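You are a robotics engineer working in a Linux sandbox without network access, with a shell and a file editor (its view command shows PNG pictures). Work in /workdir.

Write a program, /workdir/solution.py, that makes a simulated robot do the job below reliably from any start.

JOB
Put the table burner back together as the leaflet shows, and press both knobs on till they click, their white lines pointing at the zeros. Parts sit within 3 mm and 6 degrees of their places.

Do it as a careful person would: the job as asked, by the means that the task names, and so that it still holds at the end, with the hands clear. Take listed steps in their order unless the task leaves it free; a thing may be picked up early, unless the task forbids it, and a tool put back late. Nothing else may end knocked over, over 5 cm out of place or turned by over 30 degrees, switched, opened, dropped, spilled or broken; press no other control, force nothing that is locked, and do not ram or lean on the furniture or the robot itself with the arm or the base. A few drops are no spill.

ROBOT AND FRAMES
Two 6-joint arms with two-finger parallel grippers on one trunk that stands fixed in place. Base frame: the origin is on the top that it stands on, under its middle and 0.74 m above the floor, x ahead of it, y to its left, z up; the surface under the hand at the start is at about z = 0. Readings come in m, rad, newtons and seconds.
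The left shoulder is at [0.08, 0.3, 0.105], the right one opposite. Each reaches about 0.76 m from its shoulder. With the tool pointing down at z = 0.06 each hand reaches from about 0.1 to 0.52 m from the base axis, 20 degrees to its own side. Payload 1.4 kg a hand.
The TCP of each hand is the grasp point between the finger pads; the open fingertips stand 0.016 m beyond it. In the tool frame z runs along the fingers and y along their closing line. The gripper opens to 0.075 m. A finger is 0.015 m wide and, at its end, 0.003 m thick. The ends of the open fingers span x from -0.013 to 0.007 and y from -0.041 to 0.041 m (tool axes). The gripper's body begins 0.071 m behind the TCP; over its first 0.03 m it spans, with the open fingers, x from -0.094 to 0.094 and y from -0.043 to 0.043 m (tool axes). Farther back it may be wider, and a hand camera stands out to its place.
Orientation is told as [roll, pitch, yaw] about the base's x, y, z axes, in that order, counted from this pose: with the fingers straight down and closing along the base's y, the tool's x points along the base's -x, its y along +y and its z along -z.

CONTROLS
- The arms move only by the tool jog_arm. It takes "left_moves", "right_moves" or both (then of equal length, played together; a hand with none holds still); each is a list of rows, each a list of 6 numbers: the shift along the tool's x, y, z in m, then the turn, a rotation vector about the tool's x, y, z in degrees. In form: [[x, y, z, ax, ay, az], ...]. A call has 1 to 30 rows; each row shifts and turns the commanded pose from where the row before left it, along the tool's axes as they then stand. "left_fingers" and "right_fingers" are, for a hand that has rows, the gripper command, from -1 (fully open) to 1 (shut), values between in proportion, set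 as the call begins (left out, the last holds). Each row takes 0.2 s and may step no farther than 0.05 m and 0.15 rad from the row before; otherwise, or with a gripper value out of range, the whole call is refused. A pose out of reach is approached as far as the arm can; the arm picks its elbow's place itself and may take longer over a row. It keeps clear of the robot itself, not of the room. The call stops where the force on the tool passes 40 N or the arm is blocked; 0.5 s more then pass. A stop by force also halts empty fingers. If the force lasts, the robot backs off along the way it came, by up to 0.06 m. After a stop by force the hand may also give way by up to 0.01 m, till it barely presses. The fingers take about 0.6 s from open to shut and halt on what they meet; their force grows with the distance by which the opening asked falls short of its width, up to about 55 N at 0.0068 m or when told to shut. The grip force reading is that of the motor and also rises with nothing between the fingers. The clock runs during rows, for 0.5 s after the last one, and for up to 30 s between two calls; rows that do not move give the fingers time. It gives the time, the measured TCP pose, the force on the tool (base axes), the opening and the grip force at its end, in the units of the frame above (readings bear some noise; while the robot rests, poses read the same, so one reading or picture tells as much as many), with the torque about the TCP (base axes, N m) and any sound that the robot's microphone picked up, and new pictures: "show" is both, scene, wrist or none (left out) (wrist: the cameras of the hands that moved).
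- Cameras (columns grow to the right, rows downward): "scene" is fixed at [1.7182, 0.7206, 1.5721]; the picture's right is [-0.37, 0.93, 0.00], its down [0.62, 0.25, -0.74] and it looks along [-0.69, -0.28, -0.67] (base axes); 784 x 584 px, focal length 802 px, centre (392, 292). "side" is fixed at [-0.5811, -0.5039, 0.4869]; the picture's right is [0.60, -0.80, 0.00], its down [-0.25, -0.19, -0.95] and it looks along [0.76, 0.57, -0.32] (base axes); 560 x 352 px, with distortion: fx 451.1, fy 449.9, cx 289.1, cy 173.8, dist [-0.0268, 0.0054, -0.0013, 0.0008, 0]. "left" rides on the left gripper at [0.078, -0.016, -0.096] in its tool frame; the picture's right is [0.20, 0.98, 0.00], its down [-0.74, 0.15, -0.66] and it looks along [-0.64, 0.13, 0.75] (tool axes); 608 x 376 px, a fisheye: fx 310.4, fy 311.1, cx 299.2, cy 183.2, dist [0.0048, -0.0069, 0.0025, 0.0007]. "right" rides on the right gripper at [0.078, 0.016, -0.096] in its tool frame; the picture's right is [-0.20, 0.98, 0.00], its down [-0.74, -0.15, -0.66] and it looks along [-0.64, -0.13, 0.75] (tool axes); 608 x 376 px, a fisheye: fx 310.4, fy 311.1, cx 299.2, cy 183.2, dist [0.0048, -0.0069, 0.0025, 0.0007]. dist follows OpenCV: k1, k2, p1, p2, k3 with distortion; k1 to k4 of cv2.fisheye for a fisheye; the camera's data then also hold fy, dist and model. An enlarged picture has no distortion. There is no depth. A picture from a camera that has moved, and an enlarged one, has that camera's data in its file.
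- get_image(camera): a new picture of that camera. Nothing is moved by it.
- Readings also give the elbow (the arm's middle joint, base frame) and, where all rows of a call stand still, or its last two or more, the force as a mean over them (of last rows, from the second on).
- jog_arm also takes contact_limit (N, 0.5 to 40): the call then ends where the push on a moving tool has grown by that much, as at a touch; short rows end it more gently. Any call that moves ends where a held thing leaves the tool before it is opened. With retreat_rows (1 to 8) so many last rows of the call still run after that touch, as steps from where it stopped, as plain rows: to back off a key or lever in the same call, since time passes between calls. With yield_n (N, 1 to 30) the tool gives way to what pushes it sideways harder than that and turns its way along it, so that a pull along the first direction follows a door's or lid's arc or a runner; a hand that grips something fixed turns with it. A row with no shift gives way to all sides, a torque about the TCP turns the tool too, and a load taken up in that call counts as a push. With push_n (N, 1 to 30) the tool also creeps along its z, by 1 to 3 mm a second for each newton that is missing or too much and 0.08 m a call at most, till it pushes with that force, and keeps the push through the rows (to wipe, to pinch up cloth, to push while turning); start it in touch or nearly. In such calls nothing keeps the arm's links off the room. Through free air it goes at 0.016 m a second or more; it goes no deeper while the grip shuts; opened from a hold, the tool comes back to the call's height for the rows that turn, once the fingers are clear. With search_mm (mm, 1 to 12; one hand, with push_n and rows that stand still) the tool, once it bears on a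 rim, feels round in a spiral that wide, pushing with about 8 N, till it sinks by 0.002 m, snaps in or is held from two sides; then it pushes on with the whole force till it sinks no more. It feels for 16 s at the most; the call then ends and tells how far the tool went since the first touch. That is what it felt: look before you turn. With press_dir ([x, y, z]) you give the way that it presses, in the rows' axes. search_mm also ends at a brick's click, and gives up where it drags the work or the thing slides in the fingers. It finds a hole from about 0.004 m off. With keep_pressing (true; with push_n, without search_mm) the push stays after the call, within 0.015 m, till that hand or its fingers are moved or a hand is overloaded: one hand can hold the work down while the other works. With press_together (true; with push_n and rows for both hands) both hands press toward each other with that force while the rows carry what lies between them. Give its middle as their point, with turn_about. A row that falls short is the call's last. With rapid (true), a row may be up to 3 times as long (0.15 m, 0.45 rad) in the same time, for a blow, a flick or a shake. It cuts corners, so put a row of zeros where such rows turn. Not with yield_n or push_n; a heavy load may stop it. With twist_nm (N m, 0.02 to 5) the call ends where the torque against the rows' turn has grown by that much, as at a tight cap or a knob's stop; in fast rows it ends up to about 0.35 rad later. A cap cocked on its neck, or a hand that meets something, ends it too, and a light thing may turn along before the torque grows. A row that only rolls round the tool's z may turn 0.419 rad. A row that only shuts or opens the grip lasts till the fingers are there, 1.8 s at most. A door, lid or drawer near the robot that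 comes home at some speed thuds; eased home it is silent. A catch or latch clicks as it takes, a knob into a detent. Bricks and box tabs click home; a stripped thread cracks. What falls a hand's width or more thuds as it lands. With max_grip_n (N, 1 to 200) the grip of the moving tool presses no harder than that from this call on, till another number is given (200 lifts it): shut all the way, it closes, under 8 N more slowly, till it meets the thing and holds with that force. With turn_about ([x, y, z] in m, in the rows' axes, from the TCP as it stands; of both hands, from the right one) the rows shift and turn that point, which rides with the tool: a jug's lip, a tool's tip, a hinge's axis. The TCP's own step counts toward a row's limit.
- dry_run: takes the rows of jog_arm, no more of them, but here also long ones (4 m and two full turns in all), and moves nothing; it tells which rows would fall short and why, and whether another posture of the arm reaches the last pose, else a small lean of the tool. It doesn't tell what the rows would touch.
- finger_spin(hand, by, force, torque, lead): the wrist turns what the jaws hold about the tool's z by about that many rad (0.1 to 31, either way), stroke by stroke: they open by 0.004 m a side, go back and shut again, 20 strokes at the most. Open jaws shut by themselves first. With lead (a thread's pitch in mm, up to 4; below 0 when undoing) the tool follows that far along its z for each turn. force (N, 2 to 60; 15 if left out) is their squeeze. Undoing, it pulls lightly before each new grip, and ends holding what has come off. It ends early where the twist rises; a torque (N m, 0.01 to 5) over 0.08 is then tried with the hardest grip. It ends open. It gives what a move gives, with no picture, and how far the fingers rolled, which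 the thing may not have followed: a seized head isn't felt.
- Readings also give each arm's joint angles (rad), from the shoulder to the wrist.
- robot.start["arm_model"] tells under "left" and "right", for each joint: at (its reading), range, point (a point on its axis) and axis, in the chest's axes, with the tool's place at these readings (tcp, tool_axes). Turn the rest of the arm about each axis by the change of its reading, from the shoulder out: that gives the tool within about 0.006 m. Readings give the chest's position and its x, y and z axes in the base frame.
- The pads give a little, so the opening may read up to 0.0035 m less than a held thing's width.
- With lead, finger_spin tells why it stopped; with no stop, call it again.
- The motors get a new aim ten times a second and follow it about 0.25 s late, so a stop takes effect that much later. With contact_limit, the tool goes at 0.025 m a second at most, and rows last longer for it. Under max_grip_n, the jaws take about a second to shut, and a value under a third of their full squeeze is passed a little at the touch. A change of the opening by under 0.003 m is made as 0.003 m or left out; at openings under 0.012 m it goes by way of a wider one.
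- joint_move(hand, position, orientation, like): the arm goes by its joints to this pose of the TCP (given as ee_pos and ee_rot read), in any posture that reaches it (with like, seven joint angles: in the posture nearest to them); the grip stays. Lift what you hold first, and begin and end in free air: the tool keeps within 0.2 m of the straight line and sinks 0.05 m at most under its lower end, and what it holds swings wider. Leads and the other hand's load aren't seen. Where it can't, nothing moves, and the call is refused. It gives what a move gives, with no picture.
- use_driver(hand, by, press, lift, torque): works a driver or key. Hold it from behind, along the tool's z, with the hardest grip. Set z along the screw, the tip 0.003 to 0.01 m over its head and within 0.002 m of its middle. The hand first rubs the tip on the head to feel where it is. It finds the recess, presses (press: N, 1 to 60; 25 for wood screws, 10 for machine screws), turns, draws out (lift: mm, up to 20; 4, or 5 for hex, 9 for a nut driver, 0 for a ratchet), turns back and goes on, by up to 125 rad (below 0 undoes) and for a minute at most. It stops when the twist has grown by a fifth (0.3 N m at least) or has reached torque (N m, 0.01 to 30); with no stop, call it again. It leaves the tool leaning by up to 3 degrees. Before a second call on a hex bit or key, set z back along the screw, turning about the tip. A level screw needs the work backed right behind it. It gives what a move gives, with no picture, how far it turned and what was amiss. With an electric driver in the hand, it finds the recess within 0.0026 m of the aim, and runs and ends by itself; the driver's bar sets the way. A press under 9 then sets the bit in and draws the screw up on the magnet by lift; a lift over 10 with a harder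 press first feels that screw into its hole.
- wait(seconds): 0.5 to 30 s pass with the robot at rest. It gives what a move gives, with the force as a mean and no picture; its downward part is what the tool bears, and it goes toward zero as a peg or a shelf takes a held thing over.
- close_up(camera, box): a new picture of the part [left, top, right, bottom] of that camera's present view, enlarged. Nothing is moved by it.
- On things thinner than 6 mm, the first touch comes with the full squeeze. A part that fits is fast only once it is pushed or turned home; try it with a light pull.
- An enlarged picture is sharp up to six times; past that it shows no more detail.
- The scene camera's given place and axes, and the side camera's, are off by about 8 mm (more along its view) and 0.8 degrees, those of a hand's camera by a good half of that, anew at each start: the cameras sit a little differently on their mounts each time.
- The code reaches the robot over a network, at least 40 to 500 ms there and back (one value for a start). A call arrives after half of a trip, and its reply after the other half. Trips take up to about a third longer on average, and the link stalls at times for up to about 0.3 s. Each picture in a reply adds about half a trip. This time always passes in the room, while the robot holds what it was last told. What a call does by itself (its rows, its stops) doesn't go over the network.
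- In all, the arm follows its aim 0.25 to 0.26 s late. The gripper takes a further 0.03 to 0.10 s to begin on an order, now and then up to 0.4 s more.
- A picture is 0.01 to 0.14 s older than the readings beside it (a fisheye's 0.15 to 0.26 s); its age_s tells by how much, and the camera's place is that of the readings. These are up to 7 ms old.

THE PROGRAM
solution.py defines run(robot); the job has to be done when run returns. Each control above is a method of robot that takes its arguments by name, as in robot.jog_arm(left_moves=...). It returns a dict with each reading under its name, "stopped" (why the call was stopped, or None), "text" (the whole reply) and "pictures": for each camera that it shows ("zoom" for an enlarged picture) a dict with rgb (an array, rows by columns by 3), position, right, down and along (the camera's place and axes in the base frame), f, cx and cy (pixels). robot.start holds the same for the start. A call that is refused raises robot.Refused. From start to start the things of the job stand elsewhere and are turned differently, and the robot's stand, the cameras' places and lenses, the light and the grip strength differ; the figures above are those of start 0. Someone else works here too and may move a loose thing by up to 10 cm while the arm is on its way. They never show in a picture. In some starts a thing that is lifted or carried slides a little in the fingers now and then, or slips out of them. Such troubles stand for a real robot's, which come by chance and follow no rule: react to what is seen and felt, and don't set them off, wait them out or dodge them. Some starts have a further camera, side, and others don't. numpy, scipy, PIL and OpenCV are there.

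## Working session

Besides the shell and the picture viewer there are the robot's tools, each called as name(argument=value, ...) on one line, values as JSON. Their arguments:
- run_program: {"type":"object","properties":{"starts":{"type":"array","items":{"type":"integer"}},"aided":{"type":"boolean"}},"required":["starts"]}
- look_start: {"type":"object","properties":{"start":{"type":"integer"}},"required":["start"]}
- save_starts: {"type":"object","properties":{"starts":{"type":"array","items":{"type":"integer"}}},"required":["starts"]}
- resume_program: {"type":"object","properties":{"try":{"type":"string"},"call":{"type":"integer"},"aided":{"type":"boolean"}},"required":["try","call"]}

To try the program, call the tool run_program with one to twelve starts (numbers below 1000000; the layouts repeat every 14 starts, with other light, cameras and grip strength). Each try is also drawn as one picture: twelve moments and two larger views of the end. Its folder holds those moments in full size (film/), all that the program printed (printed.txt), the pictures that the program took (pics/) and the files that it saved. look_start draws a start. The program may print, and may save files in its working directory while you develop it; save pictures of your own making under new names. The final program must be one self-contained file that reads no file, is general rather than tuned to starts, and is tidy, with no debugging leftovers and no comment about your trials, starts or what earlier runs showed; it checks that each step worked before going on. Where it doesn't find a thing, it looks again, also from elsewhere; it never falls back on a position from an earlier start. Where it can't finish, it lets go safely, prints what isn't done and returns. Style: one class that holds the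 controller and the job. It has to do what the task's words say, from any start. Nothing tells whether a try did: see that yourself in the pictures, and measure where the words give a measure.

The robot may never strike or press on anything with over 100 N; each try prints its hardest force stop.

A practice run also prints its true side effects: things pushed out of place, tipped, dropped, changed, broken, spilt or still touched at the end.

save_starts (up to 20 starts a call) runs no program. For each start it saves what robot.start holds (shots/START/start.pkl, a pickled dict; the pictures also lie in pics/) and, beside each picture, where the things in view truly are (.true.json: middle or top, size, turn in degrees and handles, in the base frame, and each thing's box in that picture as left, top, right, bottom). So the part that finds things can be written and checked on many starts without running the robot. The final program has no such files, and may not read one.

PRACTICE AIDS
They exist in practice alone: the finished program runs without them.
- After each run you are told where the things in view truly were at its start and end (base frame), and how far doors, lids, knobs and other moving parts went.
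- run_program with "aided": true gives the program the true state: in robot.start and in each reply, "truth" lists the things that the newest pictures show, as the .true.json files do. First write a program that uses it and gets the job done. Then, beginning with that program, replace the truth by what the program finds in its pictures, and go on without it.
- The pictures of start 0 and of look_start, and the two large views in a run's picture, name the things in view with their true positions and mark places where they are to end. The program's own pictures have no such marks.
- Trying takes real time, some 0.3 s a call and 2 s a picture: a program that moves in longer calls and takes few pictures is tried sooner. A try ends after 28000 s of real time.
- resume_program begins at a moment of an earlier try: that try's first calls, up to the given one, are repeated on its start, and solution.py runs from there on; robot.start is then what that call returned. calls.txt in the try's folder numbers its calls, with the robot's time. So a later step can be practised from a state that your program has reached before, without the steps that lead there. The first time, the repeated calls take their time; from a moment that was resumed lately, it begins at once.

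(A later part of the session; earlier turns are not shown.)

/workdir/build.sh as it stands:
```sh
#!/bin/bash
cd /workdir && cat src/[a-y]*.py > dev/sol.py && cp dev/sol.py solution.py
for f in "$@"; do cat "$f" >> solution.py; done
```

```bash
cd /workdir && wc -l src/*.py && cat src/g_move.py
```

```text
  104 src/a_geometry.py
   61 src/b_vision.py
  254 src/c_shapes.py
   91 src/d_fit.py
  270 src/e_find.py
  127 src/f_arm.py
  165 src/g_move.py
  267 src/h_sense.py
  162 src/i_plan.py
  242 src/j_work.py
 1743 total


# ---------------------------------------------------------------- the job

FULL_OPENING = 75 * MM
SLIT = 14 * MM
GOOD_BURNER = 0.5
GOOD_PART = 0.47
POLE = shape(cylinder(55, 0, 600))
PATIENCE = 16
# Stances to look from: azimuth toward the arm's own side, radius, lean and roll. The surveys cover
# the table between the arms and the trays, the sweeps what is left.
SURVEYS = [(-70, 0.21, 0, 0), (-5, 0.28, 4, 40), (25, 0.26, 0, 0), (15, 0.28, 4, -40), (15, 0.24, 0, -75)]
SWEEPS = [(-70, 0.2, 0, 45), (-60, 0.3, 8, -75), (-40, 0.3, 8, -75), (30, 0.3, 8, 75), (70, 0.2, 0, 45),
          (80, 0.3, 8, 75)]


class BurnerJob:
    """Puts the table burner together with both arms, guided by the cameras on the hands.

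    A Kalman filter holds the burner's place and the errors of both arms, and every picture of the
    burner refines it. Tool poses are meant as true poses unless they are called read.
    """

    def __init__(self, robot):
        self.robot, self.reading = robot, robot.start
        self.arms = [make_arm(robot.start, hand) for hand in ("left", "right")]
        self.doubt = np.diag(np.r_[1, 1, 3, ARM_DOUBT, ARM_DOUBT] ** 2)
        self.state = np.zeros(len(self.doubt))
        for arm, errors in zip(self.arms, np.arange(3, len(self.state)).reshape(2, -1)):
            arm.errors, arm.play = errors, errors[-6:]
            arm.lens = make_view(robot.start["pictures"][arm.hand])
            arm.mount, arm.mount_error = inverse(self.read_tool(arm)) @ arm.lens.read, np.eye(4)
            arm.load, arm.grip, arm.hold = None, None, None
            arm.calibrated, arm.parked = False, False
        self.loose, self.fitted, self.unchecked, self.missing = [], [], [], []
        self.surveys, self.trays, self.mishaps = [], [], []
        self.back = max(self.read_tool(arm)[0, 3] for arm in self.arms) + 0.06

    # ------------------------------------------------------------ moving

    def read_tool(self, arm):
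        axes = Rotation.from_euler("xyz", self.reading[f"{arm.hand}_ee_rot"]).as_matrix()
        return pose(self.reading[f"{arm.hand}_ee_pos"], axes @ TOOL_DOWN)

    def tool(self, arm):
        return true_tool(arm, self.state[arm.errors], joints_of(arm, self.read_tool(arm)))

    def opening(self, arm):
        return self.reading[f"{arm.hand}_opening"]

    def spare(self, arm, tool):
        return ease(arm, joint_readings(arm, self.state[arm.errors], tool))

    def jog(self, arm, rows, opening=None, **options):
        """Runs rows, and tells whether they ran to their end."""
        if opening is not None:
            options[f"{arm.hand}_fingers"] = float(np.clip(1 - 2 * opening / FULL_OPENING, -1, 1))
        self.reading = self.robot.jog_arm(**{f"{arm.hand}_moves": np.array(rows).tolist()}, **options)
        if arm.load and "left the tool" in self.reading["text"]:
            self.lose(arm)
        return not self.reading["stopped"] and "out of reach" not in self.reading["text"]

    def lose(self, arm):
        """Notes where a part fell, and that it may have knocked what is fitted."""
        part, arm.load = arm.load, None
        part.pose = self.tool(arm) @ arm.hold
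        self.unchecked = [other for other in self.uppermost() if distance(other.pose, part.pose) < 0.2]
        self.miss(part, f"slipped out of the {arm.hand} hand")

    def set_fingers(self, arm, opening):
        self.jog(arm, np.zeros((2, 6)), opening)

    def follow(self, arm, path, stride=30 * MM, **options):
        """Takes the tool through a list of poses, and tells whether it got to the end."""
        stations = [self.read_tool(arm)]
        for tool in path:
            here = stations[-1]
            twist = pose_twist(inverse(here) @ tool_of(arm, joint_readings(arm, self.state[arm.errors], tool)))
            count = 1 + int(max(np.linalg.norm(twist[:3]) / stride, np.linalg.norm(twist[3:]) / 0.14))
            stations += [here @ twist_pose(twist * (k + 1) / count) for k in range(count)]
        rows = [pose_twist(inverse(a) @ b) / [1, 1, 1, DEG, DEG, DEG] for a, b in zip(stations, stations[1:])]
        return all(self.jog(arm, rows[k:k + 30], **options) for k in range(0, len(rows), 30))

    def settle(self, arm, tool, within=0.7 * MM):
        """Brings the tool to rest at a pose in free air nearby."""
        for _ in range(3):
            if not self.follow(arm, [tool, tool], 15 * MM) or distance(self.tool(arm), tool) < within:
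                break

    def lower(self, arm, tool):
        """Sinks gently to a pose, and gives the height that is left where something bears the tool."""
        for _ in range(4):
            before = self.tool(arm)[2, 3]
            if self.follow(arm, [tool], 5 * MM, contact_limit=9) or before - self.tool(arm)[2, 3] < 1 * MM:
                break
        return self.tool(arm)[2, 3] - tool[2, 3]

    def outline(self, arm, opening):
        """Points on the hand and on what it holds, in the tool frame."""
        held = carry(arm.hold, arm.load.kind.hull) if arm.load else np.zeros((0, 3))
        return np.vstack([hand_points(arm, opening), held])

    def gap(self, points, ignored=None):
        """How far each point is from the things about, and from the leaflet that leans back behind them."""
        leaflet = self.back + 15 * MM + 0.4 * points[:, 2] - points[:, 0]
        return np.min([leaflet] + [clearance(solid, frame, points) for solid, frame in self.things(ignored)], axis=0)

    def raised(self, arm, stance, outline, level):
        """The pose nearest a stance that the arm can take with the whole outline above a level, or None."""
        for lean in sorted(range(-15, 40, 3), key=abs):
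            tool = stance_pose(arm, *stance[:3], stance[3] + lean * DEG, *stance[4:])
            tool = shifted(tool, UP * max(0, level - carry(tool, outline)[:, 2].min()))
            if self.spare(arm, tool) > 0:
                return tool
        return None

    def route(self, arm, goal, outline):
        """The lowest clear way to a pose: the poses up, those across and those down."""
        def climb(tool, level):
            levels = np.arange(level, carry(tool, outline)[:, 2].min(), -12 * MM)[::-1]
            return [self.raised(arm, stance_of(arm, tool), outline, z) for z in levels]

        start = self.tool(arm)
        first, last = stance_of(arm, start), stance_of(arm, goal)
        shares = np.linspace(0, 1, 3 + int(max(np.abs(last - first) / [0.07, 0.025, 0.025, 0.1, 0.1, 0.12])))
        best = Record(gap=-np.inf)
        detours = ((0, 0), (0, 0.8), (0.25, 0.8))
        for level, early, detour in product(np.arange(0.08, 0.15, 0.015), (0, 0.3, -0.3), detours):
            stances = first + shares[:, None] * (last - first)
            stances[:, :2] += np.outer(np.sin(np.pi * shares), detour) * ((0, 0.27) - stances[:, :2])
            stances[:, 5] += early * np.sin(np.pi * shares) * (last[5] - first[5])
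            way = Record(up=climb(start, level), down=climb(goal, level)[::-1] + [goal],
                         across=[self.raised(arm, stance, outline, level) for stance in stances])
            if all(tool is not None for tool in way.up + way.across + way.down):
                way.gap = self.gap(np.vstack([carry(tool, outline) for tool in way.across])).min()
                best = max(best, way, key=lambda way: way.gap)
            if best.gap > 17 * MM:
                break
        if best.gap <= 0:
            raise RuntimeError(f"the {arm.hand} hand has no clear way")
        return best

    def travel(self, arm, goal, opening=None):
        """Takes the tool over the work to a pose, after the other hand has made way."""
        if goal is None:
            raise RuntimeError(f"the {arm.hand} hand doesn't reach")
        for other in without(self.arms, arm):
            self.park(other)
        self.go(arm, goal, opening)

    def go(self, arm, goal, opening=None):
        arm.parked = False
        self.loosen(arm)
        for _ in range(3):
            way = self.route(arm, goal, self.outline(arm, max(self.opening(arm), opening or 0)))
            if (self.follow(arm, way.up) and self.follow(arm, way.across[1:], opening=opening)
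                    and self.follow(arm, way.down + [goal])) or distance(self.tool(arm), goal) < 5 * MM:
                return
        raise RuntimeError(f"the {arm.hand} hand was held up on its way")

    def park(self, arm):
        if not arm.parked:
            self.go(arm, stance_pose(arm, 40 * DEG * arm.side, 0.23, 0.155))
            arm.parked = True
```

```bash
cd /workdir && cat dev/w_log.py dev/w_run.py && cat src/j_work.py && ./build.sh dev/w_log.py dev/w_run.py; ls runs/019_start114/ runs/019_start114/film runs/019_start114/pics | tail -60
```

```text
import pickle as _pickle, sys as _sys, time as _time, traceback as _tb
class LogRobot:
    def __init__(s, robot):
        s._r=robot; s.start=robot.start; s.Refused=robot.Refused; s.f=open('log.pkl','wb'); s.n=0
        s._put('start',{},robot.start)
    def _put(s,name,kw,r):
        r=dict(r)
        if r.get('pictures'):
            r['pictures']={k:{**p,'rgb':cv2.imencode('.png',np.asarray(p['rgb']),[cv2.IMWRITE_PNG_COMPRESSION,1])[1]} for k,p in r['pictures'].items()}
        _pickle.dump((name,kw,r),s.f); s.f.flush()
    def __getattr__(s,name):
        def call(**kw):
            r=getattr(s._r,name)(**kw); s.n+=1; s._put(name,kw,r); return r
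        return call

def run(robot):
    global print
    r=LogRobot(robot);p=print
    print=lambda *a:p(r.n,*a)
    try: BurnerJob(r).work()
    except Exception: print(_tb.format_exc()[-900:])

    # ------------------------------------------------------------ working

    def approach(self, arm, tool, opening=None):
        """Travels to a pose, or as far over it as is clear of all that stands on the table."""
        outline = self.outline(arm, opening or self.opening(arm))
        self.travel(arm, self.raised(arm, stance_of(arm, tool), outline, 0.07), opening)

    def aim(self, move, view, spread):
        """Measures the part that is to be picked up, and corrects the move's grip by it."""
        part, kind, planned = move.part, move.part.kind, move.pick @ move.grip.hold
        seen = sight(view, kind, part.pose, spread, self.screens(view, part), any_way=True)
        if seen.score < GOOD_PART:
            self.miss(part, "isn't where it was seen before")
        part.pose = levelled(seen.pose, 3.5 * DEG)
        tool = turned_like(kind, part.pose, planned) @ move.grip.pose
        cost = self.strain(move.arm, tool, self.hover(kind, move.grip)) + self.squeeze(move.arm, tool, move.grip, part)
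        if cost == np.inf or np.linalg.norm(turn_vector(inverse(move.pick) @ tool)) > 15 * DEG:
            raise RuntimeError(f"the {kind.name} needs another grip")
        move.pick = tool

    def shut(self, arm, grip):
        """Shuts the fingers, and tells whether they stop at the grip's width."""
        self.set_fingers(arm, 0)
        return abs(self.opening(arm) + 0.8 * MM - grip.width) < 3.5 * MM

    def pick_up(self, move):
        arm, grip, kind = move.arm, move.grip, move.part.kind
        hover = self.hover(kind, grip)
        self.approach(arm, drawn_back(move.pick, hover + 15 * MM), grip.opening)
        view = self.survey(arm)
        move.part = next((part for part in self.rivals(move.part) if part.kind is kind), None)
        if move.part is None:
            raise RuntimeError(f"another part was taken for the {kind.name}")
        self.aim(move, view, spread_of((6, 6, 3), (2, 2, 4)))
        self.settle(arm, drawn_back(move.pick, hover), 2 * MM)
        self.aim(move, self.look(arm, carry(move.part.pose, kind.hull)), spread_of(2.5, (2, 2, 3)))
        self.follow(arm, [drawn_back(move.pick, hover - 7 * MM)])
        if self.lower(arm, move.pick) > 3.5 * MM:
            self.follow(arm, [drawn_back(move.pick, hover)], 10 * MM)
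            raise RuntimeError(f"the fingers didn't get down to the {kind.name}")
        if not self.shut(arm, grip):
            self.set_fingers(arm, grip.opening)
            self.follow(arm, [drawn_back(move.pick, hover)], 10 * MM)
            raise RuntimeError(f"the fingers missed the {kind.name}")
        arm.load, arm.grip, arm.hold = move.part, grip, grip.hold
        self.loose = without(self.loose, move.part)

    def let_go(self, arm):
        """Opens the fingers a little and lifts them off the part, which then counts as loose."""
        part, tool = arm.load, self.tool(arm)
        part.pose, arm.load = levelled(tool @ arm.hold, 45 * DEG), None
        self.loose.append(part)
        self.set_fingers(arm, self.opening(arm) + 10 * MM)
        self.follow(arm, [drawn_back(tool, self.hover(part.kind, arm.grip))] * 2, 10 * MM)
        self.loosen(arm)
        return part

    def put_down(self, arm, tool):
        """Sets the held part on the ground where the planned grip would have it at this tool pose."""
        spot = tool @ arm.grip.hold
        self.approach(arm, shifted(tool, UP * 25 * MM))
        self.sight_load(self.look(arm, carry(self.tool(arm) @ arm.hold, arm.load.kind.hull)))
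        tool = spot @ inverse(arm.hold)
        self.settle(arm, shifted(tool, UP * 18 * MM), 2 * MM)
        self.lower(arm, shifted(tool, -UP * 5 * MM))
        self.let_go(arm)

    def put_aside(self, arm):
        """Sets the held part down near where it came from: upright, or else back as it lay."""
        part, among = arm.load, [Record(arm=arm, grip=arm.grip)]
        holds = [hold for spot in self.free_spots(part, part.pose[:3, 3])
                 for hold in self.holds(part, spot, among=among)] or self.holds(part, part.pose, among=among)
        if not holds:
            raise RuntimeError(f"there is no room to put the {part.kind.name} down")
        self.put_down(arm, min(holds, key=lambda hold: hold.cost + 10 * distance(hold.tool, part.pose)).tool)

    def hand_over(self, giver):
        """Passes an overturned part to the other hand, which takes it from its upper side."""
        taker, part = without(self.arms, giver)[0], giver.load
        meeting = self.meeting(giver, taker)
        self.travel(giver, meeting.give)
        self.go(taker, backed(meeting.take, 70 * MM), meeting.grip.opening)
        taken = self.take_over(taker, meeting.grip, part.kind, self.tool(giver) @ giver.hold)
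        if taken:
            giver.load, taker.load, taker.grip, taker.hold = None, part, meeting.grip, meeting.grip.hold
            part.pose = level_pose(taker.foot + (0.2, -0.1 * taker.side, 0))
        empty, grip, tool = (giver, giver.grip, meeting.give) if taken else (taker, meeting.grip, meeting.take)
        self.set_fingers(empty, grip.opening)
        self.follow(empty, [backed(self.tool(empty), 15 * MM), backed(tool, 70 * MM)], 10 * MM)
        self.park(empty)
        if not taken:
            self.mishaps.append(meeting.take)
            raise RuntimeError(f"the {taker.hand} hand didn't get the {part.kind.name} from the other")

    def take_over(self, arm, grip, kind, frame):
        """Closes in by sight on a part that is held out at about this pose, and tells whether it was gripped."""
        for length, spread in ((40 * MM, spread_of(7, 3)), (18 * MM, spread_of(3, 2)), (0, spread_of(2, 2))):
            view = self.look(arm, carry(frame, kind.hull))
            fit = fit_shape(view, kind.shape, inverse(view.camera) @ frame, spread)
            if fit.score < GOOD_PART:
                return False
            frame = turned_like(kind, view.camera @ fit.pose, self.tool(arm) @ grip.hold)
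            self.settle(arm, backed(frame @ grip.pose, length), 1 * MM)
        return self.shut(arm, grip)

    def seating_tool(self, arm, seat, height):
        """The tool pose that has the held part this high over its seat."""
        seated = turned_like(arm.load.kind, self.burner() @ seat, self.tool(arm) @ arm.hold)
        return shifted(seated, UP * height) @ inverse(arm.hold)

    def misfit(self, kind, seat, frame):
        """The twist from a seat to a part at this pose."""
        return pose_twist(inverse(turned_like(kind, self.burner() @ seat, frame)) @ frame)

    def measure(self, arm, seat):
        """Looks at the held part and the burner, and gives the twist from the seat to the part."""
        kind = arm.load.kind
        view = self.look_at_seat(arm, kind, seat)
        if not self.sight_load(view):
            raise RuntimeError(f"the {kind.name} can't be made out in the hand")
        if not (self.sight_burner(view) or self.sight_burner(self.look(arm))):
            raise RuntimeError("the burner can't be made out")
        return self.misfit(kind, seat, self.tool(arm) @ arm.hold)

    def press(self, arm, force, **options):
        """Presses straight down and eases off again, and tells whether something clicked."""
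        down = (-self.tool(arm)[2, :3]).tolist()
        self.jog(arm, np.zeros((10, 6)), push_n=force, press_dir=down, **options)
        heard = str(self.reading.get("heard"))
        self.jog(arm, np.zeros((8, 6)), push_n=2, press_dir=down)
        self.loosen(arm)
        return "snap" in heard or "click" in heard

    def insert(self, arm, seat):
        """Lines the held part up and sinks it into its seat, and tells whether it went in."""
        kind = arm.load.kind
        for _ in range(3):
            self.settle(arm, self.seating_tool(arm, seat, kind.depth + 5 * MM))
            if np.all(np.abs(self.measure(arm, seat)) < spread_of((1.2, 1.2, 99), 2)):
                break
        self.follow(arm, [self.seating_tool(arm, seat, kind.depth + 1.5 * MM)])
        self.lower(arm, self.seating_tool(arm, seat, kind.depth - 2.5 * MM))
        if kind is KNOB:
            return self.press(arm, 30) or self.press(arm, 30, search_mm=5) or self.measure(arm, seat)[2] < 1.5 * MM
        self.lower(arm, self.seating_tool(arm, seat, -2 * MM))
        entered = min(kind.depth - 2 * MM, 5 * MM)
        if self.measure(arm, seat)[2] < entered:
            return True
        self.press(arm, 8, search_mm=4)
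        return self.measure(arm, seat)[2] < entered

    def put_in(self, move):
        arm, seat, kind = move.arm, move.seat, move.part.kind
        self.approach(arm, shifted(move.place, UP * (kind.depth + 20 * MM)))
        self.measure(arm, seat)
        if not any(self.insert(arm, seat) for _ in range(2)):
            raise RuntimeError(f"the {kind.name} didn't go home")
        part = self.let_go(arm)
        part.seat, self.loose = seat, without(self.loose, part)
        self.fitted.append(part)
        if not self.sits_right(arm, part):
            self.unchecked.append(part)
        if not self.due():
            self.unchecked += self.uppermost()

    def sits_right(self, arm, part):
        """Whether a hand's camera shows a fitted part in its seat."""
        view = self.look_at_seat(arm, part.kind, part.seat)
        if not (self.sight_burner(view) or self.sight_burner(self.look(arm))):
            return False
        seated = turned_like(part.kind, self.burner() @ part.seat, part.pose)
        seen = sight(self.locate(view), part.kind, seated, spread_of(2, 3), self.screens(view, part), any_way=True)
        misfit = self.misfit(part.kind, part.seat, seen.pose)
        return seen.score > GOOD_PART and np.all(np.abs(misfit) < spread_of(2.8, (2.5, 2.5, 5)))

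    def review(self, part):
        """Looks at a fitted part from several sides; if it isn't in its seat, it has to be fitted again."""
        right = any(self.sits_right(arm, part) for arm in self.overlooks(part.pose))
        self.unchecked = without(self.unchecked, part)
        if not right:
            self.miss(part, "doesn't sit right")

    def carry_out(self, move):
        """Makes a move, and remembers the pose at which it goes wrong, if it does."""
        attempted = move.pick
        try:
            self.pick_up(move)
            if move.place is None:
                return self.hand_over(move.arm)
            attempted = move.place
            return self.put_down(move.arm, move.place) if move.seat is None else self.put_in(move)
        except RuntimeError:
            self.mishaps.append(attempted)
            raise

    def due(self):
        """The kinds of the parts still to be fitted, in their order."""
        return [kind for kind in KINDS for _ in self.free_seats(kind)]

    def step(self):
        """Does the one thing that is needed next."""
        for arm in self.arms:
            if not arm.calibrated:
                return self.calibrate(arm)
            if arm.load:
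                return self.put_aside(arm)
        if self.unchecked:
            return self.review(self.unchecked[0])
        return self.carry_out(self.plan(self.due()[0]))

    def attempt(self, action, *arguments):
        try:
            action(*arguments)
        except (RuntimeError, ValueError, self.robot.Refused) as setback:
            print(f"Setback: {setback}.")

    def withdraw(self, arm):
        """Lets a part that is still held down onto what is under it, and takes the hand clear of the work."""
        if arm.load:
            self.lower(arm, shifted(self.tool(arm), -UP * (self.tool(arm) @ arm.hold)[2, 3]))
            self.let_go(arm)
        self.park(arm)

    def work(self):
        most, stalled = 0, 0
        try:
            while (self.due() or self.unchecked) and stalled < PATIENCE:
                self.attempt(self.step)
                most, stalled = (len(self.fitted), 0) if len(self.fitted) > most else (most, stalled + 1)
        finally:
            for arm in self.arms:
                if arm.load:
                    self.attempt(self.put_aside, arm)
                self.attempt(self.withdraw, arm)
            undone = [f"{kind.name} not fitted" for kind in self.due()]
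            undone += [f"{part.kind.name} not checked" for part in self.unchecked]
            print("Not done: " + ", ".join(undone) + "." if undone else "The burner is put together.")


def run(robot):
    BurnerJob(robot).work()
294_zoom.json
294_zoom.png
299_zoom.json
299_zoom.png
302_zoom.json
302_zoom.png
309_right.json
309_right.png
311_zoom.json
311_zoom.png
318_zoom.json
318_zoom.png
320_zoom.json
320_zoom.png
326_zoom.json
326_zoom.png
329_zoom.json
329_zoom.png
335_left.json
335_left.png
341_right.json
341_right.png
343_zoom.json
343_zoom.png
350_zoom.json
350_zoom.png
354_zoom.json
354_zoom.png
358_zoom.json
358_zoom.png
362_zoom.json
362_zoom.png
369_left.json
369_left.png
371_zoom.json
371_zoom.png
379_left.json
379_left.png
383_left.json
383_left.png
387_left.json
387_left.png
390_zoom.json
390_zoom.png
395_left.json
395_left.png
397_zoom.json
397_zoom.png
405_zoom.json
405_zoom.png
408_zoom.json
408_zoom.png
416_zoom.json
416_zoom.png
422_right.json
422_right.png
424_zoom.json
424_zoom.png
432_zoom.json
432_zoom.png
```

```bash
cd /workdir && cat src/h_sense.py src/i_plan.py src/f_arm.py
```

```text
    # ------------------------------------------------------------ seeing

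    def burner(self, state=None):
        x, y, yaw = (self.state if state is None else state)[:3]
        return level_pose((x, y, 0), yaw)

    def assembly(self, ignored=None):
        """The burner's shape, with the solids of the parts fitted so far."""
        pieces = [(BURNER, np.zeros(3))] + [(part.kind.shape, part.seat[:3, 3])
                                            for part in self.fitted if part is not ignored]
        return Record(**{
            **vars(BURNER), "extent": BURNER.extent + UP * 35 * MM,
            "tubes": np.vstack([solid.tubes + [x, y, 0, 0, z, z] for solid, (x, y, z) in pieces]),
            "boxes": np.vstack([solid.boxes + np.r_[place, place] for solid, place in pieces])})

    def things(self, ignored=None):
        """Shapes and poses of everything known to stand on the table."""
        burner = [(self.assembly(ignored), self.burner())] if self.state[:2].any() else []
        return [(POLE, np.eye(4)), *burner,
                *[(part.kind.shape, part.pose) for part in self.loose if part is not ignored]]

    def screens(self, view, ignored=None):
        return [(solid, inverse(view.camera) @ frame) for solid, frame in self.things(ignored)]

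    def uppermost(self):
        """The part fitted last on each socket."""
        return list({tuple(part.seat[:2, 3]): part for part in self.fitted if part.kind is not KNOB}.values())

    def loosen(self, arm):
        """Forgets the play of an arm whose posture or load changes."""
        self.state[arm.play] = self.doubt[arm.play] = self.doubt[:, arm.play] = 0
        self.doubt[arm.play, arm.play] = PLAY ** 2

    def look(self, arm, points=None):
        """A picture from a hand's camera, enlarged around the points if they leave room for that."""
        half = np.inf
        if points is not None:
            pixels = project(arm.lens, carry(inverse(self.tool(arm) @ arm.mount_error @ arm.mount), points))
            middle, half = (pixels.min(0) + pixels.max(0)) / 2, max(120, np.ptp(pixels, axis=0).max() / 2 + 25)
        if half < 200 and inside(arm.lens, middle, 20):
            box = np.r_[np.maximum(middle - half, 0), np.minimum(middle + half, arm.lens.rgb.shape[1::-1])]
            picture = self.robot.close_up(camera=arm.hand, box=box.astype(int).tolist())["pictures"]["zoom"]
        else:
            picture = self.robot.get_image(camera=arm.hand)["pictures"][arm.hand]
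        view = make_view(picture)
        view.arm, view.opening, view.joints = arm, self.opening(arm), joints_of(arm, self.read_tool(arm))
        view.mount = pose(arm.mount[:3, 3], (inverse(self.read_tool(arm)) @ view.read)[:3, :3])
        return self.locate(view)

    def locate(self, view):
        """Gives a view its camera's pose and the mask of the hand, by what is known now."""
        view.tool = inverse(view.arm.mount_error @ view.mount)
        view.camera = true_tool(view.arm, self.state[view.arm.errors], view.joints) @ inverse(view.tool)
        view.mask = hand_mask(view, view.tool, view.opening)
        return view

    def sight_burner(self, view):
        """Refines the filter by a picture, and tells whether the burner was seen in it."""
        def predicted(state):
            return inverse(true_tool(arm, state[arm.errors], view.joints)) @ self.burner(state)

        def slopes_at(state):
            back = inverse(predicted(state))
            return np.transpose([pose_twist(predicted(state + 1e-6 * unit) @ back) / 1e-6
                                 for unit in np.eye(len(state))])

        arm, model = view.arm, self.assembly()
        screens = [(arm.load.kind.shape, view.tool @ arm.hold)] if arm.load else []
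        self.doubt[arm.play, arm.play] += (PLAY / 2) ** 2
        self.doubt[:3, :3] += np.diag([0.2 * MM, 0.2 * MM, 0.05 * DEG]) ** 2
        slopes = slopes_at(self.state)
        spread = np.minimum(1.5 * np.sqrt(np.diag(slopes @ self.doubt @ slopes.T)), spread_of(10, 3))
        fit = fit_shape(view, model, view.tool @ predicted(self.state), spread, view.tool, screens)
        if fit.score < GOOD_BURNER or fit.count < 40:
            found = find_burner(view, model, screens)
            if found.score < GOOD_BURNER:
                return False
            fit = fit_shape(view, model, found.pose, spread_of(2, 1), view.tool, screens)
            seen = view.camera @ fit.pose
            if np.any(np.abs(pose_twist(inverse(self.burner()) @ seen)) > 3 * spread):
                self.state[:3] = *seen[:2, 3], yaw_of(seen)
                self.doubt[:3, :3] += np.eye(3)
        state, info = self.state, fit.info / 4
        for _ in range(3):
            slopes = slopes_at(state)
            miss = pose_twist(inverse(view.tool) @ fit.pose @ inverse(predicted(state)))
            gain = self.doubt @ slopes.T @ np.linalg.solve(info @ slopes @ self.doubt @ slopes.T + np.eye(6), info)
            state = self.state + gain @ (miss + slopes @ (state - self.state))
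        doubt = self.doubt - gain @ slopes @ self.doubt
        self.state, self.doubt = state, (doubt + doubt.T) / 2
        self.locate(view)
        return True

    def seek_burner(self, arm):
        """The first view that shows the burner, and its rough pose."""
        for (radius, lean), azimuth in product(((0.2, 0), (0.32, 12)), (-45, -20, -70)):
            self.travel(arm, stance_pose(arm, azimuth * DEG * arm.side, radius, 0.155, lean * DEG), SLIT)
            view = self.look(arm)
            found = find_burner(view, BURNER)
            if found.score > GOOD_BURNER:
                return view, view.camera @ found.pose
        raise RuntimeError("the burner wasn't found")

    def calibrate(self, arm):
        """Learns from views of the burner and of the fingers where an arm truly is."""
        view, seen = self.seek_burner(arm)
        if not self.state[:2].any():
            self.state[:3] = *seen[:2, 3], yaw_of(seen)
        middle = np.clip(seen[:3, 3], arm.foot + (0.24, -0.34, 0.125), arm.foot + (0.32, 0.34, 0.125))
        azimuth = stance_of(arm, pose(middle))[0]
        views, shifts = [view], []
        for lean, roll in ((0, 0), (8, 75), (24, 0), (8, -75)):
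            place = pose(middle - heading(azimuth + roll * DEG) * (0.07 + lean / 600))
            stance = np.r_[stance_of(arm, place)[:3], lean * DEG, 0, roll * DEG]
            self.travel(arm, self.raised(arm, stance, self.outline(arm, 0.06), 0.105), 0.06)
            views.append(self.look(arm))
            zoom = self.look(arm, carry(self.tool(arm), finger_corners(0.06)[:, :5].reshape(-1, 3)))
            fit = fit_fingers(zoom, zoom.tool, zoom.opening)
            if fit.score > 0.55:
                shifts.append((inverse(fit.pose) @ zoom.tool)[:3, 3])
        if not shifts:
            raise RuntimeError(f"the {arm.hand} camera doesn't make out its fingers")
        arm.mount_error = pose(np.median(shifts, axis=0))
        count = 0
        for view in views:
            self.loosen(arm)
            count += self.sight_burner(self.locate(view))
        if count < 3:
            raise RuntimeError(f"the {arm.hand} camera doesn't make out the burner")
        for view in views:
            self.keep(view)
        for stance in SURVEYS:
            self.survey(self.take_stance(arm, *stance))
        self.trays, arm.calibrated = find_trays(self.surveys), True

    def keep(self, view):
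        """Keeps a view for mapping the ground, with the cells of the ground that it shows."""
        points = carry(inverse(view.camera), GROUND)
        view.ground = np.linalg.norm(points, axis=-1) < 0.5
        view.ground[view.ground] = in_sight(view, points[view.ground], self.screens(view)[:2])
        self.surveys.append(view)

    def survey(self, arm):
        """Updates the loose parts by a picture; a part counts as sure once it has been seen from two places."""
        view = self.look(arm)
        self.keep(view)
        standing = [part for part in self.loose if tilt_of(part.pose) < 1 * DEG]
        for found in sorted(find_parts(view, self.screens(view)[:2], standing), key=lambda part: part.merit):
            found.pose, found.eye = levelled(found.pose, 45 * DEG), view.camera
            rivals = self.rivals(found)
            twins = [part for part in rivals if part.kind is found.kind]
            found.sure = any(part.sure or (distance(part.eye, found.eye) > 50 * MM
                                           and distance(part.pose, found.pose) < 15 * MM) for part in twins)
            if not without(rivals, *standing) and all(part.merit < found.merit for part in without(rivals, *twins)):
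                self.note(found)
        return view

    def rivals(self, part):
        """The loose parts that can't be there if this one is; there is room under a pan support."""
        return [other for other in self.loose if distance(other.pose, part.pose) < 35 * MM
                and (other.kind is SUPPORT) == (part.kind is SUPPORT)]

    def nearer_arm(self, frame):
        return min(self.arms, key=lambda arm: distance(frame, pose(arm.foot)))

    def note(self, part):
        """Enters a part within reach as loose; the leaflet has to stand behind the burner and every sure part."""
        if distance(part.pose, pose(self.nearer_arm(part.pose).foot)) > 0.62:
            return
        self.loose = without(self.loose, *self.rivals(part)) + [part]
        if part.sure:
            points = np.vstack([carry(part.pose, part.kind.hull), carry(self.burner(), BURNER.points)])
            self.back = max(self.back, points[:, 0].max())

    def miss(self, part, reason):
        """Gives up what is known of a part, so that it will be looked for."""
        self.loose, self.fitted = without(self.loose, part), without(self.fitted, part)
        self.missing.append(part)
        raise RuntimeError(f"the {part.kind.name} {reason}")

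    def take_stance(self, arm, azimuth, radius, lean, roll):
        self.travel(arm, stance_pose(arm, azimuth * DEG * arm.side, radius, 0.16 + lean * MM, lean * DEG,
                                     roll=roll * DEG * arm.side), SLIT)
        return arm

    def overlooks(self, frame):
        """Takes the nearer hand to one view of a place after the other."""
        arm = self.nearer_arm(frame)
        azimuth, radius = stance_of(arm, pose(frame[:3, 3], TOOL_DOWN))[:2]
        for roll in (0, 70, -70):
            stance = (azimuth, np.interp(radius, (0.23, 0.36, 0.6), (0.21, 0.34, 0.45)), 0.15, 0, 0, roll * DEG)
            self.travel(arm, self.raised(arm, stance, self.outline(arm, FULL_OPENING), 0.135), FULL_OPENING)
            yield arm

    def outlooks(self, kind, lost):
        """Takes the hands to one view after the other, first of where a part of this kind was glimpsed or lost."""
        for stances, arm in product((SURVEYS, SWEEPS) if lost else (SWEEPS, SURVEYS), self.arms):
            for stance in stances:
                for part in [part for part in self.loose if part.kind is kind and not part.sure] + lost:
                    with suppress(RuntimeError):
                        yield from self.overlooks(part.pose)
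                    self.loose = without(self.loose, part)
                lost = []
                with suppress(RuntimeError):
                    yield self.take_stance(arm, *stance)

    def stock(self, kind, count):
        """That many loose parts of a kind, searched for if they aren't known."""
        def known():
            return sorted((part for part in self.loose if part.kind is kind and part.sure),
                          key=lambda part: -part.merit)

        lost = [part for part in self.missing if part.kind is kind][-1:]
        outlooks, views = self.outlooks(kind, lost), []
        while len(known()) < count:
            arm = next(outlooks, None)
            if arm is None:
                self.missing.insert(0, Record(kind=kind, pose=self.burner()))
                raise RuntimeError(f"a {kind.name} wasn't found")
            views.append(self.survey(arm))
            if lost and len(known()) < count:
                self.seek_strayed(kind, views[-3:])
        return known()[:count]

    def seek_strayed(self, kind, views):
        """Notes a part that lies askew or among other things, if the last view and another agree on it.

        It has to rest on the ground or on a thing, well before the leaflet and apart from its known twin.
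        """
        def possible(frame):
            hull = carry(frame, kind.hull)
            low = hull[:, 2].min()
            return (-15 * MM < low < 0.11 and hull[:, 0].max() < self.back + 55 * MM
                    and (low < 18 * MM or any(clearance(*thing, hull).min() < 10 * MM for thing in things))
                    and all(distance(frame, part.pose) > 20 * MM for part in known))

        things, known = self.things(), [part for part in self.loose + self.fitted if part.kind is kind]
        views[-1].strayed = find_strayed(views[-1], kind, self.screens(views[-1]), possible)
        agreed = []
        for view, other in permutations(views, 2):
            for part in view.strayed:
                again = sight(other, kind, part.pose, spread_of(3, 3), self.screens(other))
                if min(part.score, again.score) > GOOD_PART and distance(part.pose, again.pose) < 10 * MM:
                    agreed.append(Record(kind=kind, pose=part.pose, merit=part.merit + again.merit, sure=True))
        if agreed:
            self.note(max(agreed, key=lambda part: part.merit))

    def look_at_seat(self, arm, kind, seat):
        """A picture of a seat, of the burner around it and of what the hand holds."""
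        around = carry(self.burner() @ seat, [(50 * MM * a, 50 * MM * b, 0) for a in SIGNS for b in SIGNS])
        around[:, 2] = BURNER_TOP
        part = self.tool(arm) @ arm.hold if arm.load else self.burner() @ seat
        return self.look(arm, np.vstack([around, carry(part, kind.hull)]))

    def sight_load(self, view):
        """Measures how a hand holds its part, and tells whether the part was seen."""
        arm, kind = view.arm, view.arm.load.kind
        fits = [fit_shape(view, kind.shape, view.tool @ arm.hold, spread, view.tool, draws=draws)
                for spread, draws in ((spread_of(2, 2.5), 600), (spread_of(5, 9), 3000))]
        fit = fits[int(fits[1].score > fits[0].score + 0.05)]
        if fit.score > GOOD_PART and right_way_round(view, kind, fit.pose):
            arm.hold = inverse(view.tool) @ fit.pose
            return True
        if self.opening(arm) < 0.2 * MM:
            self.lose(arm)
        return False

    # ------------------------------------------------------------ planning

    @staticmethod
    def hover(kind, grip):
        """How far over its grip a hand is clear of the part."""
        return kind.height - grip.tip + 12 * MM

    def strain(self, arm, tool, hover):
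        """The cost of reaching a pose from above; it is higher near poses at which something went wrong."""
< truncated lines 278-292 >
... if gap < 2 * MM:
            return np.inf
        rims = [max(2 * MM, clearance(TRAY, tray, points).min()) for tray in self.trays]
        return sum((5 * MM / each) ** 2 for each in [gap] + rims)

    def holds(self, part, frame, in_seat=False, among=None):
        """For each hand and grip, or those of the given holds, the best tool pose for a part at this pose."""
        result = []
        pairs = product(self.arms, part.kind.grips) if among is None else [(hold.arm, hold.grip) for hold in among]
        for arm, grip in pairs:
            tools = [frame @ spin @ grip.pose for spin in part.kind.turns if grip.firm or not in_seat]
            strains = [self.strain(arm, tool, self.hover(part.kind, grip)) + grip.cost / 2 for tool in tools]
            best = Record(arm=arm, grip=grip, tool=None, cost=np.inf)
            for index in np.argsort(strains):
                if strains[index] < best.cost:
                    cost = strains[index] + self.squeeze(arm, tools[index], grip, part, in_seat)
                    if cost < best.cost:
                        best.tool, best.cost = tools[index], cost
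            if best.cost < np.inf:
                result.append(best)
        return sorted(result, key=lambda hold: hold.cost)

    @staticmethod
    def cheapest(part, picks, places, seat=None):
        """The move by the hand and grip that do best at both ends; its cost is infinite if there is none."""
        moves = [Record(part=part, seat=seat, arm=pick.arm, grip=pick.grip, pick=pick.tool, place=place.tool,
                        cost=pick.cost + place.cost)
                 for pick, place in product(picks, places) if pick.arm is place.arm and pick.grip is place.grip]
        return min(moves, key=lambda move: move.cost, default=Record(cost=np.inf))

    def free_spots(self, part, near, suits=lambda spot: True):
        """Some poses, as near a point as may be, at which a part stands on bare ground and clear of all else."""
        feet = [arm.foot for arm in self.arms] + [np.zeros(3)]
        heights = find_bare_ground(self.surveys, self.trays, feet)
        kind, places = part.kind, GROUND[::3, ::3].reshape(-1, 3)
        yaws = [0] if kind.round else yaw_of(part.pose) + np.arange(0, kind.period - DEG, 30 * DEG)
        taken, spots = [], []
        for place in places[np.argsort(np.linalg.norm(places - near, axis=1))[:3000]]:
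            if len(taken) == 7 or any(np.linalg.norm(place - other) < 40 * MM for other in taken):
                continue
            found = []
            for yaw in yaws:
                hull = carry(level_pose(place, yaw), kind.hull)
                height = sample(heights, ground_cells(hull[hull[:, 2] < 15 * MM])).max()
                if (np.isfinite(height) and self.gap(hull + UP * height, part).min() > 12 * MM
                        and np.linalg.norm(hull[:, None] - feet, axis=-1).min() > 0.095 + kind.radius / 3
                        and suits(level_pose(place, yaw))):
                    found.append(level_pose(place + UP * height, yaw))
            taken, spots = taken + [place] * bool(found), spots + found
        return spots

    @staticmethod
    def crowding(part, kind, frame):
        """How near a part, once it is lifted a little, comes to one of a kind at a pose."""
        top = part.kind.hull * [1, 1, 0] + UP * (part.kind.height + 3 * MM)
        return clearance(kind.shape, frame, carry(part.pose, top)).min()

    def free_seats(self, kind):
        return without(kind.seats, *(part.seat for part in self.fitted))

    def plan(self, kind):
        """The next move for a kind of part: to a free seat, part of the way there, or of what stands in the way."""
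        seats = self.free_seats(kind)
        parts = self.stock(kind, len(seats))
        picks = [self.holds(part, part.pose) for part in parts]
        places = [self.holds(parts[0], self.burner() @ seat, in_seat=True) for seat in seats]
        costs = np.array([[min(self.cheapest(None, pick, place).cost, 6) for place in places] for pick in picks])
        order = min(permutations(range(len(seats))), key=lambda order: costs[range(len(seats)), order].sum())
        index = np.argmin(costs[range(len(seats)), order] - [200 * part.pose[2, 3].round(2) for part in parts])
        part, pick, place = parts[index], picks[index], places[order[index]]
        moves = [self.cheapest(part, pick, place, seats[order[index]])]
        if moves[0].cost > 6:
            moves += self.relays(part, pick, place) + self.turnings(part)
        for other in without(self.loose, part):
            room = self.crowding(part, other.kind, other.pose)
            if room < 1 * MM:
                moves = self.clearings(other, part) or moves
                break
            if room < 40 * MM and min(move.cost for move in moves) > 12:
                moves += self.clearings(other, part)
        move = min(moves, key=lambda move: move.cost)
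        if move.cost == np.inf:
            self.miss(part, "can't be taken to its place")
        return move

    def relays(self, part, picks, places):
        """Moves that put a part down again, to be taken on by the other hand or in another grip."""
        between = (self.arms[0].foot + self.arms[1].foot) / 2 + (0.08, 0, 0)
        moves = []
        for spot in self.free_spots(part, between) + self.free_spots(part, part.pose[:3, 3])[:12]:
            moves.append(self.cheapest(part, picks, self.holds(part, spot, among=picks[:8])))
            if moves[-1].cost < np.inf:
                moves[-1].cost += self.cheapest(part, self.holds(part, spot, among=places[:8]), places).cost + 1
        return moves

    def clearings(self, part, wanted):
        """Moves that take a part out of the way of the wanted one."""
        picks, room = self.holds(part, part.pose), self.crowding(wanted, part.kind, part.pose) + 25 * MM
        spots = self.free_spots(part, part.pose[:3, 3], lambda spot: self.crowding(wanted, part.kind, spot) > room)
        moves = [self.cheapest(part, picks, self.holds(part, spot, among=picks[:8])) for spot in spots]
        moves = [move for move in moves if move.cost < np.inf]
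        for move in moves:
            spot = move.place @ move.grip.hold
            move.cost += 10 + 5 * distance(spot, part.pose) + sum(
                self.crowding(other, part.kind, spot) < 15 * MM for other in without(self.loose, part))
        return moves

    def turnings(self, part):
        """Moves that pick up an overturned part, for the other hand to take it the right way round."""
        among = [Record(arm=arm, grip=grip) for arm in self.arms for grip in part.kind.low_grips]
        return [Record(part=part, arm=hold.arm, grip=hold.grip, pick=hold.tool, place=None,
                       cost=8 + hold.cost + 20 * (1 + hold.tool[2, 2]))
                for hold in self.holds(part, part.pose, among=among)]

    def meeting(self, giver, taker):
        """The poses of both hands, tip to tip between the arms, at which one best takes the other's part."""
        def swept(arm, grip):
            return np.vstack([hand_points(arm, grip.width), hand_points(arm, grip.opening)])

        kind, hand, takes = giver.load.kind, KDTree(swept(giver, giver.grip)), []
        for grip, spin in product([grip for grip in kind.grips if grip.firm], kind.turns):
            offset = giver.hold @ spin @ grip.pose
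            room = hand.query(carry(offset, swept(taker, grip)))[0].min()
            if tilt_of(offset) > 88 * DEG and room > 3 * MM:
                cost = grip.cost / 4 + offset[2, 2] + (12 * MM / room) ** 2
                takes.append(Record(grip=grip, offset=offset, cost=cost))
        middle, best = (giver.foot + taker.foot) / 2, Record(cost=np.inf)
        for take in sorted(takes, key=lambda take: take.cost)[:12]:
            axes = Rotation.align_vectors([(0, giver.side, 0)], [take.offset[:3, 2] - UP])[0].as_matrix()
            for ahead, angle in product((0.12, 0.2, 0.28), range(0, 360, 15)):
                give = pose(middle + (ahead, 0, 0.23), turn([0, angle * DEG, 0]) @ axes)
                cost = take.cost + sum(self.strain(arm, backed(tool, length), 0) for length in (0, 70 * MM)
                                       for arm, tool in ((giver, give), (taker, give @ take.offset)))
                if cost < best.cost:
                    best = Record(give=give, take=give @ take.offset, grip=take.grip, cost=cost)
        if best.cost == np.inf:
            raise RuntimeError("the hands can't meet")
        return best


# ---------------------------------------------------------------- arm kinematics

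JOINTS = [0, 1, 3, 4, 5, 6]
# Standard errors of what an arm's readings don't tell: each joint's offset and give, the twist of
# the arm's foot, the lasting twist of its tool and the play that changes with posture and load.
PLAY = spread_of(0.8, 0.2)
ARM_DOUBT = np.r_[np.array([1, 1, 1, 2.5, 2.5, 1.5]) * DEG, [0.005] * 6,
                  spread_of(6, 0.6), spread_of(1.2, 0.5), PLAY]


def make_arm(start, hand):
    model, chest = start["arm_model"][hand], pose(start["chest position"], np.transpose(start["chest axes"]))
    points = carry(chest, np.array(model["point"])[JOINTS])
    axes = np.array(model["axis"])[JOINTS] @ chest[:3, :3].T
    axes /= np.linalg.norm(axes, axis=1, keepdims=True)
    home = chest @ pose(model["tcp"], Rotation.from_matrix(np.transpose(model["tool_axes"])).as_matrix())
    wrist = points[5] + axes[5] * ((points[4] - points[5]) @ axes[5])
    arm = Record(hand=hand, side=np.sign(points[0, 1]), points=points, axes=axes, home=home,
                 at=np.array(model["at"])[JOINTS], limits=np.array(model["range"])[JOINTS],
                 foot=points[0] * [1, 1, 0], wrist=carry(inverse(home), wrist),
                 shoulder=np.linalg.norm((points[1] - points[0])[:2]),
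                 links=np.linalg.norm(np.diff([*points[1:4], wrist], axis=0), axis=1))
    arm.home_angles, ways = link_angles(arm, home)
    arm.signs = np.sign((ways * axes).sum(1))
    return arm


def link_angles(arm, tool):
    """The angles between the links that put the tool at a pose, and the axes they are counted about."""
    wrist, pointing = carry(tool, arm.wrist) - arm.foot, tool[:3, 2]
    azimuth = np.arctan2(wrist[1], wrist[0])
    out, side = heading(azimuth), heading(azimuth + np.pi / 2)
    lean = np.arctan2(pointing @ out, -pointing[2])
    fifth = out * np.cos(lean) + UP * np.sin(lean)
    upper, fore, last = arm.links
    ahead = wrist @ out - last * np.sin(lean) - arm.shoulder
    above = wrist[2] + last * np.cos(lean) - arm.points[1, 2]
    span, slope = np.hypot(ahead, above), np.arctan2(ahead, above)
    first = slope - np.arccos(np.clip((upper ** 2 + span ** 2 - fore ** 2) / (2 * upper * span), -1, 1))
    second = slope + np.arccos(np.clip((fore ** 2 + span ** 2 - upper ** 2) / (2 * fore * span), -1, 1))
    roll = np.arctan2(fifth @ tool[:3, 1], -fifth @ tool[:3, 0])
    angles = [azimuth, first, second - first, -lean - second, np.arcsin(pointing @ side), roll]
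    return np.array(angles), np.array([UP, side, side, side, fifth, pointing])


def joints_of(arm, tool):
    return arm.at + arm.signs * (link_angles(arm, tool)[0] - arm.home_angles)


def tool_of(arm, joints):
    result = arm.home
    for point, axis, angle in zip(arm.points[::-1], arm.axes[::-1], (joints - arm.at)[::-1]):
        axes = turn(axis * angle)
        result = pose(point - axes @ point, axes) @ result
    return result


def true_tool(arm, errors, joints):
    """Where the tool truly is at these joint readings."""
    bent = joints + errors[:6] + errors[6:12] * (joints - arm.at)
    return twist_pose(errors[12:18]) @ tool_of(arm, bent) @ twist_pose(errors[18:24] + errors[24:])


def joint_readings(arm, errors, tool):
    """The joint readings at which the tool truly has this pose."""
    foot, tip = twist_pose(errors[12:18]), twist_pose(errors[18:24] + errors[24:])
    bent = joints_of(arm, inverse(foot) @ tool @ inverse(tip))
    return arm.at + (bent - errors[:6] - arm.at) / (1 + errors[6:12])


def stance_pose(arm, azimuth, radius, height, lean=0.0, aside=0.0, roll=0.0):
    """A tool pose given about the arm's foot; lean tips the fingers outward."""
    axes = turn(UP * azimuth) @ turn([0, -lean, 0]) @ turn([aside, 0, 0]) @ turn(UP * roll) @ TOOL_DOWN
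    return pose(arm.foot + heading(azimuth) * radius + UP * height, axes)


def stance_of(arm, tool):
    x, y, z = tool[:3, 3] - arm.foot
    azimuth = np.arctan2(y, x)
    pitch, aside, roll = Rotation.from_matrix(turn(-UP * azimuth) @ tool[:3, :3] @ TOOL_DOWN).as_euler("YXZ")
    return np.array([azimuth, np.hypot(x, y), z, -pitch, aside, roll])


def ease(arm, joints):
    """Roughly how many radians a posture has to spare; below zero the arm can't take it.

    The hand counts as balls (camera, palm, fingertips and the ends of the fingers' rail) that have to
    clear the arm's own upper arm and flared foot, and the other arm.
    """
    azimuth, pitch, bend = (arm.home_angles + arm.signs * (joints - arm.at))[:3]
    room = min(np.minimum(joints - arm.limits[:, 0], arm.limits[:, 1] - joints).min() - 0.02,
               0.5 * (bend - 0.3), 85 * DEG + azimuth * arm.side)
    if room <= 0:
        return room
    balls = MM * np.array([(77, -18 * arm.side, -131, 70), (-21, 0, -64, 99), (0, 30, -5, 53), (0, -30, -5, 53),
                           (-90, 40, -80, 70), (-90, -40, -80, 70)])
    middles = carry(tool_of(arm, joints), balls[:, :3]) - arm.foot
    x, y, z = middles.T
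    upper = heading(azimuth) * np.sin(pitch) + UP * np.cos(pitch)
    offsets = middles - heading(azimuth) * arm.shoulder - UP * arm.points[1, 2]
    gaps = [np.linalg.norm(offsets - np.outer(np.maximum(offsets @ upper, 0), upper), axis=1),
            np.linalg.norm(np.maximum([np.abs(x), np.abs(y) - 0.086 + 0.6 * z, z - 0.1], 0), axis=0),
            np.hypot(x, y + 2 * arm.foot[1]) - 45 * MM]
    return min(room, 8 * (gaps - balls[:, 3]).min())


def hand_points(arm, opening):
    """Points on the hand's surface and on the circle that the wrist sweeps, in the tool frame."""
    fingers = zoom(finger_corners(opening)[:, :, [0, 1, 2, 3, 4, 0]], (1, 19 / 7, 16 / 6, 1), order=1)
    palm = [(x, y, -56) for x in range(-90, 11, 10) for y in range(-50, 51, 10)]
    motors = [(-80, y, z) for y in (-25, 25) for z in (-100, -140)]
    wrist = [(-40, 0, -170) + 78 * heading(angle * DEG) for angle in range(0, 360, 30)]
    housing = (95, -20 * arm.side, -115) + 28 * np.vstack([np.eye(3), -np.eye(3), [[0.6, 0, 0.8]]])
    return np.vstack([fingers.reshape(-1, 3), np.vstack([palm, motors, wrist, housing]) * MM])


def drawn_back(tool, length):
    """A tool pose moved as nearly upward as the fingers can slide past what lies between them."""
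    way = UP - tool[2, 1] * tool[:3, 1]
    return shifted(tool, way / np.linalg.norm(way) * length)


def backed(tool, length):
    """A tool pose moved back along its fingers."""
    return tool @ pose((0, 0, -length))
```

```bash
cd /workdir && ./build.sh dev/w_log.py dev/w_run.py && tail -5 solution.py && ls runs/019_start114/ runs/019_start114/film
```

```text
    global print
    r=LogRobot(robot);p=print
    print=lambda *a:p(r.n,*a)
    try: BurnerJob(r).work()
    except Exception: print(_tb.format_exc()[-900:])
runs/019_start114/:
calls.txt
film
film.png
pics
printed.txt
solution.py

runs/019_start114/film:
00_0s.png
01_38s.png
02_65s.png
03_103s.png
04_132s.png
05_192s.png
06_239s.png
07_333s.png
08_412s.png
09_569s.png
10_669s.png
11_749s.png
```

run_program(starts=[114], aided=true)

```text
start 114: the program ran to its end; ended at 685 s after 417 calls; force stops 0; side effects: none; picture: runs/020_start114/film.png
truly, at the start (base frame, m): table burner middle [0.303, 0.062, 0.033], turned 159.0 degrees; drip ring middle [0.27, 0.451, 0.011], turned -88.0 degrees; large burner body middle [0.467, 0.333, 0.022], turned -88.0 degrees; large flame crown middle [0.39, -0.225, 0.012], turned -91.0 degrees; large burner cap middle [0.299, 0.326, 0.011], turned -88.0 degrees; pan support middle [0.427, 0.453, 0.031], turned -88.0 degrees; drip ring middle [0.281, -0.351, 0.011], turned -91.0 degrees; small burner body middle [0.475, -0.227, 0.022], turned -91.0 degrees; small flame crown middle [0.382, 0.329, 0.012], turned -88.0 degrees; small burner cap middle [0.307, -0.224, 0.011], turned -91.0 degrees; pan support middle [0.438, -0.348, 0.031], turned -91.0 degrees; gas knob middle [0.231, 0.346, 0.016], turned -53.0 degrees; gas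 knob middle [0.253, -0.252, 0.016], turned 90.0 degrees; right burner tray middle [0.364, -0.3, 0.007], turned -91.0 degrees; left burner tray middle [0.354, 0.403, 0.007], turned -88.0 degrees; burner leaflet middle [0.649, 0.092, 0.133], turned -90.0 degrees
truly, at the end (base frame, m): table burner middle [0.303, 0.062, 0.033], turned 159.0 degrees; drip ring middle [0.221, 0.064, 0.057], turned 144.0 degrees; large burner body middle [0.367, 0.009, 0.052], turned -111.0 degrees; large flame crown middle [0.367, 0.009, 0.073], turned -22.0 degrees; large burner cap middle [0.367, 0.009, 0.082], turned -49.0 degrees; pan support middle [0.22, 0.064, 0.071], turned 159.0 degrees; drip ring middle [0.367, 0.008, 0.057], turned 54.0 degrees; small burner body middle [0.22, 0.063, 0.052], turned 128.0 degrees; small flame crown middle [0.221, 0.064, 0.073], turned -154.0 degrees; small burner cap middle [0.221, 0.063, 0.082], turned 8.0 degrees; pan support middle [0.367, 0.009, 0.071], turned -21.0 degrees; gas knob middle [0.404, 0.109, 0.065], turned 159.0 degrees; gas knob middle [0.259, 0.165, 0.065], turned 159.0 degrees; red staff t-shirt middle [0.188, -0.587, 0.044], its own corners (two of the hem, then the upper outer ends) [[0.179, -0.493, 0.005], [0.207, -0.597, 0.002], [0.058, -0.506, 0.012], [0.247, -0.517, 0.001]], the middle of its top edge [0.155, -0.698, 0.005], 12% lying open; left burner tray middle [0.354, 0.403, 0.007], turned -88.0 degrees; right burner tray middle [0.364, -0.3, 0.007], turned -91.0 degrees
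147 Setback: the fingers missed the large burner body.
151 Setback: the large burner body isn't where it was seen before.
417 The burner is put together.
```

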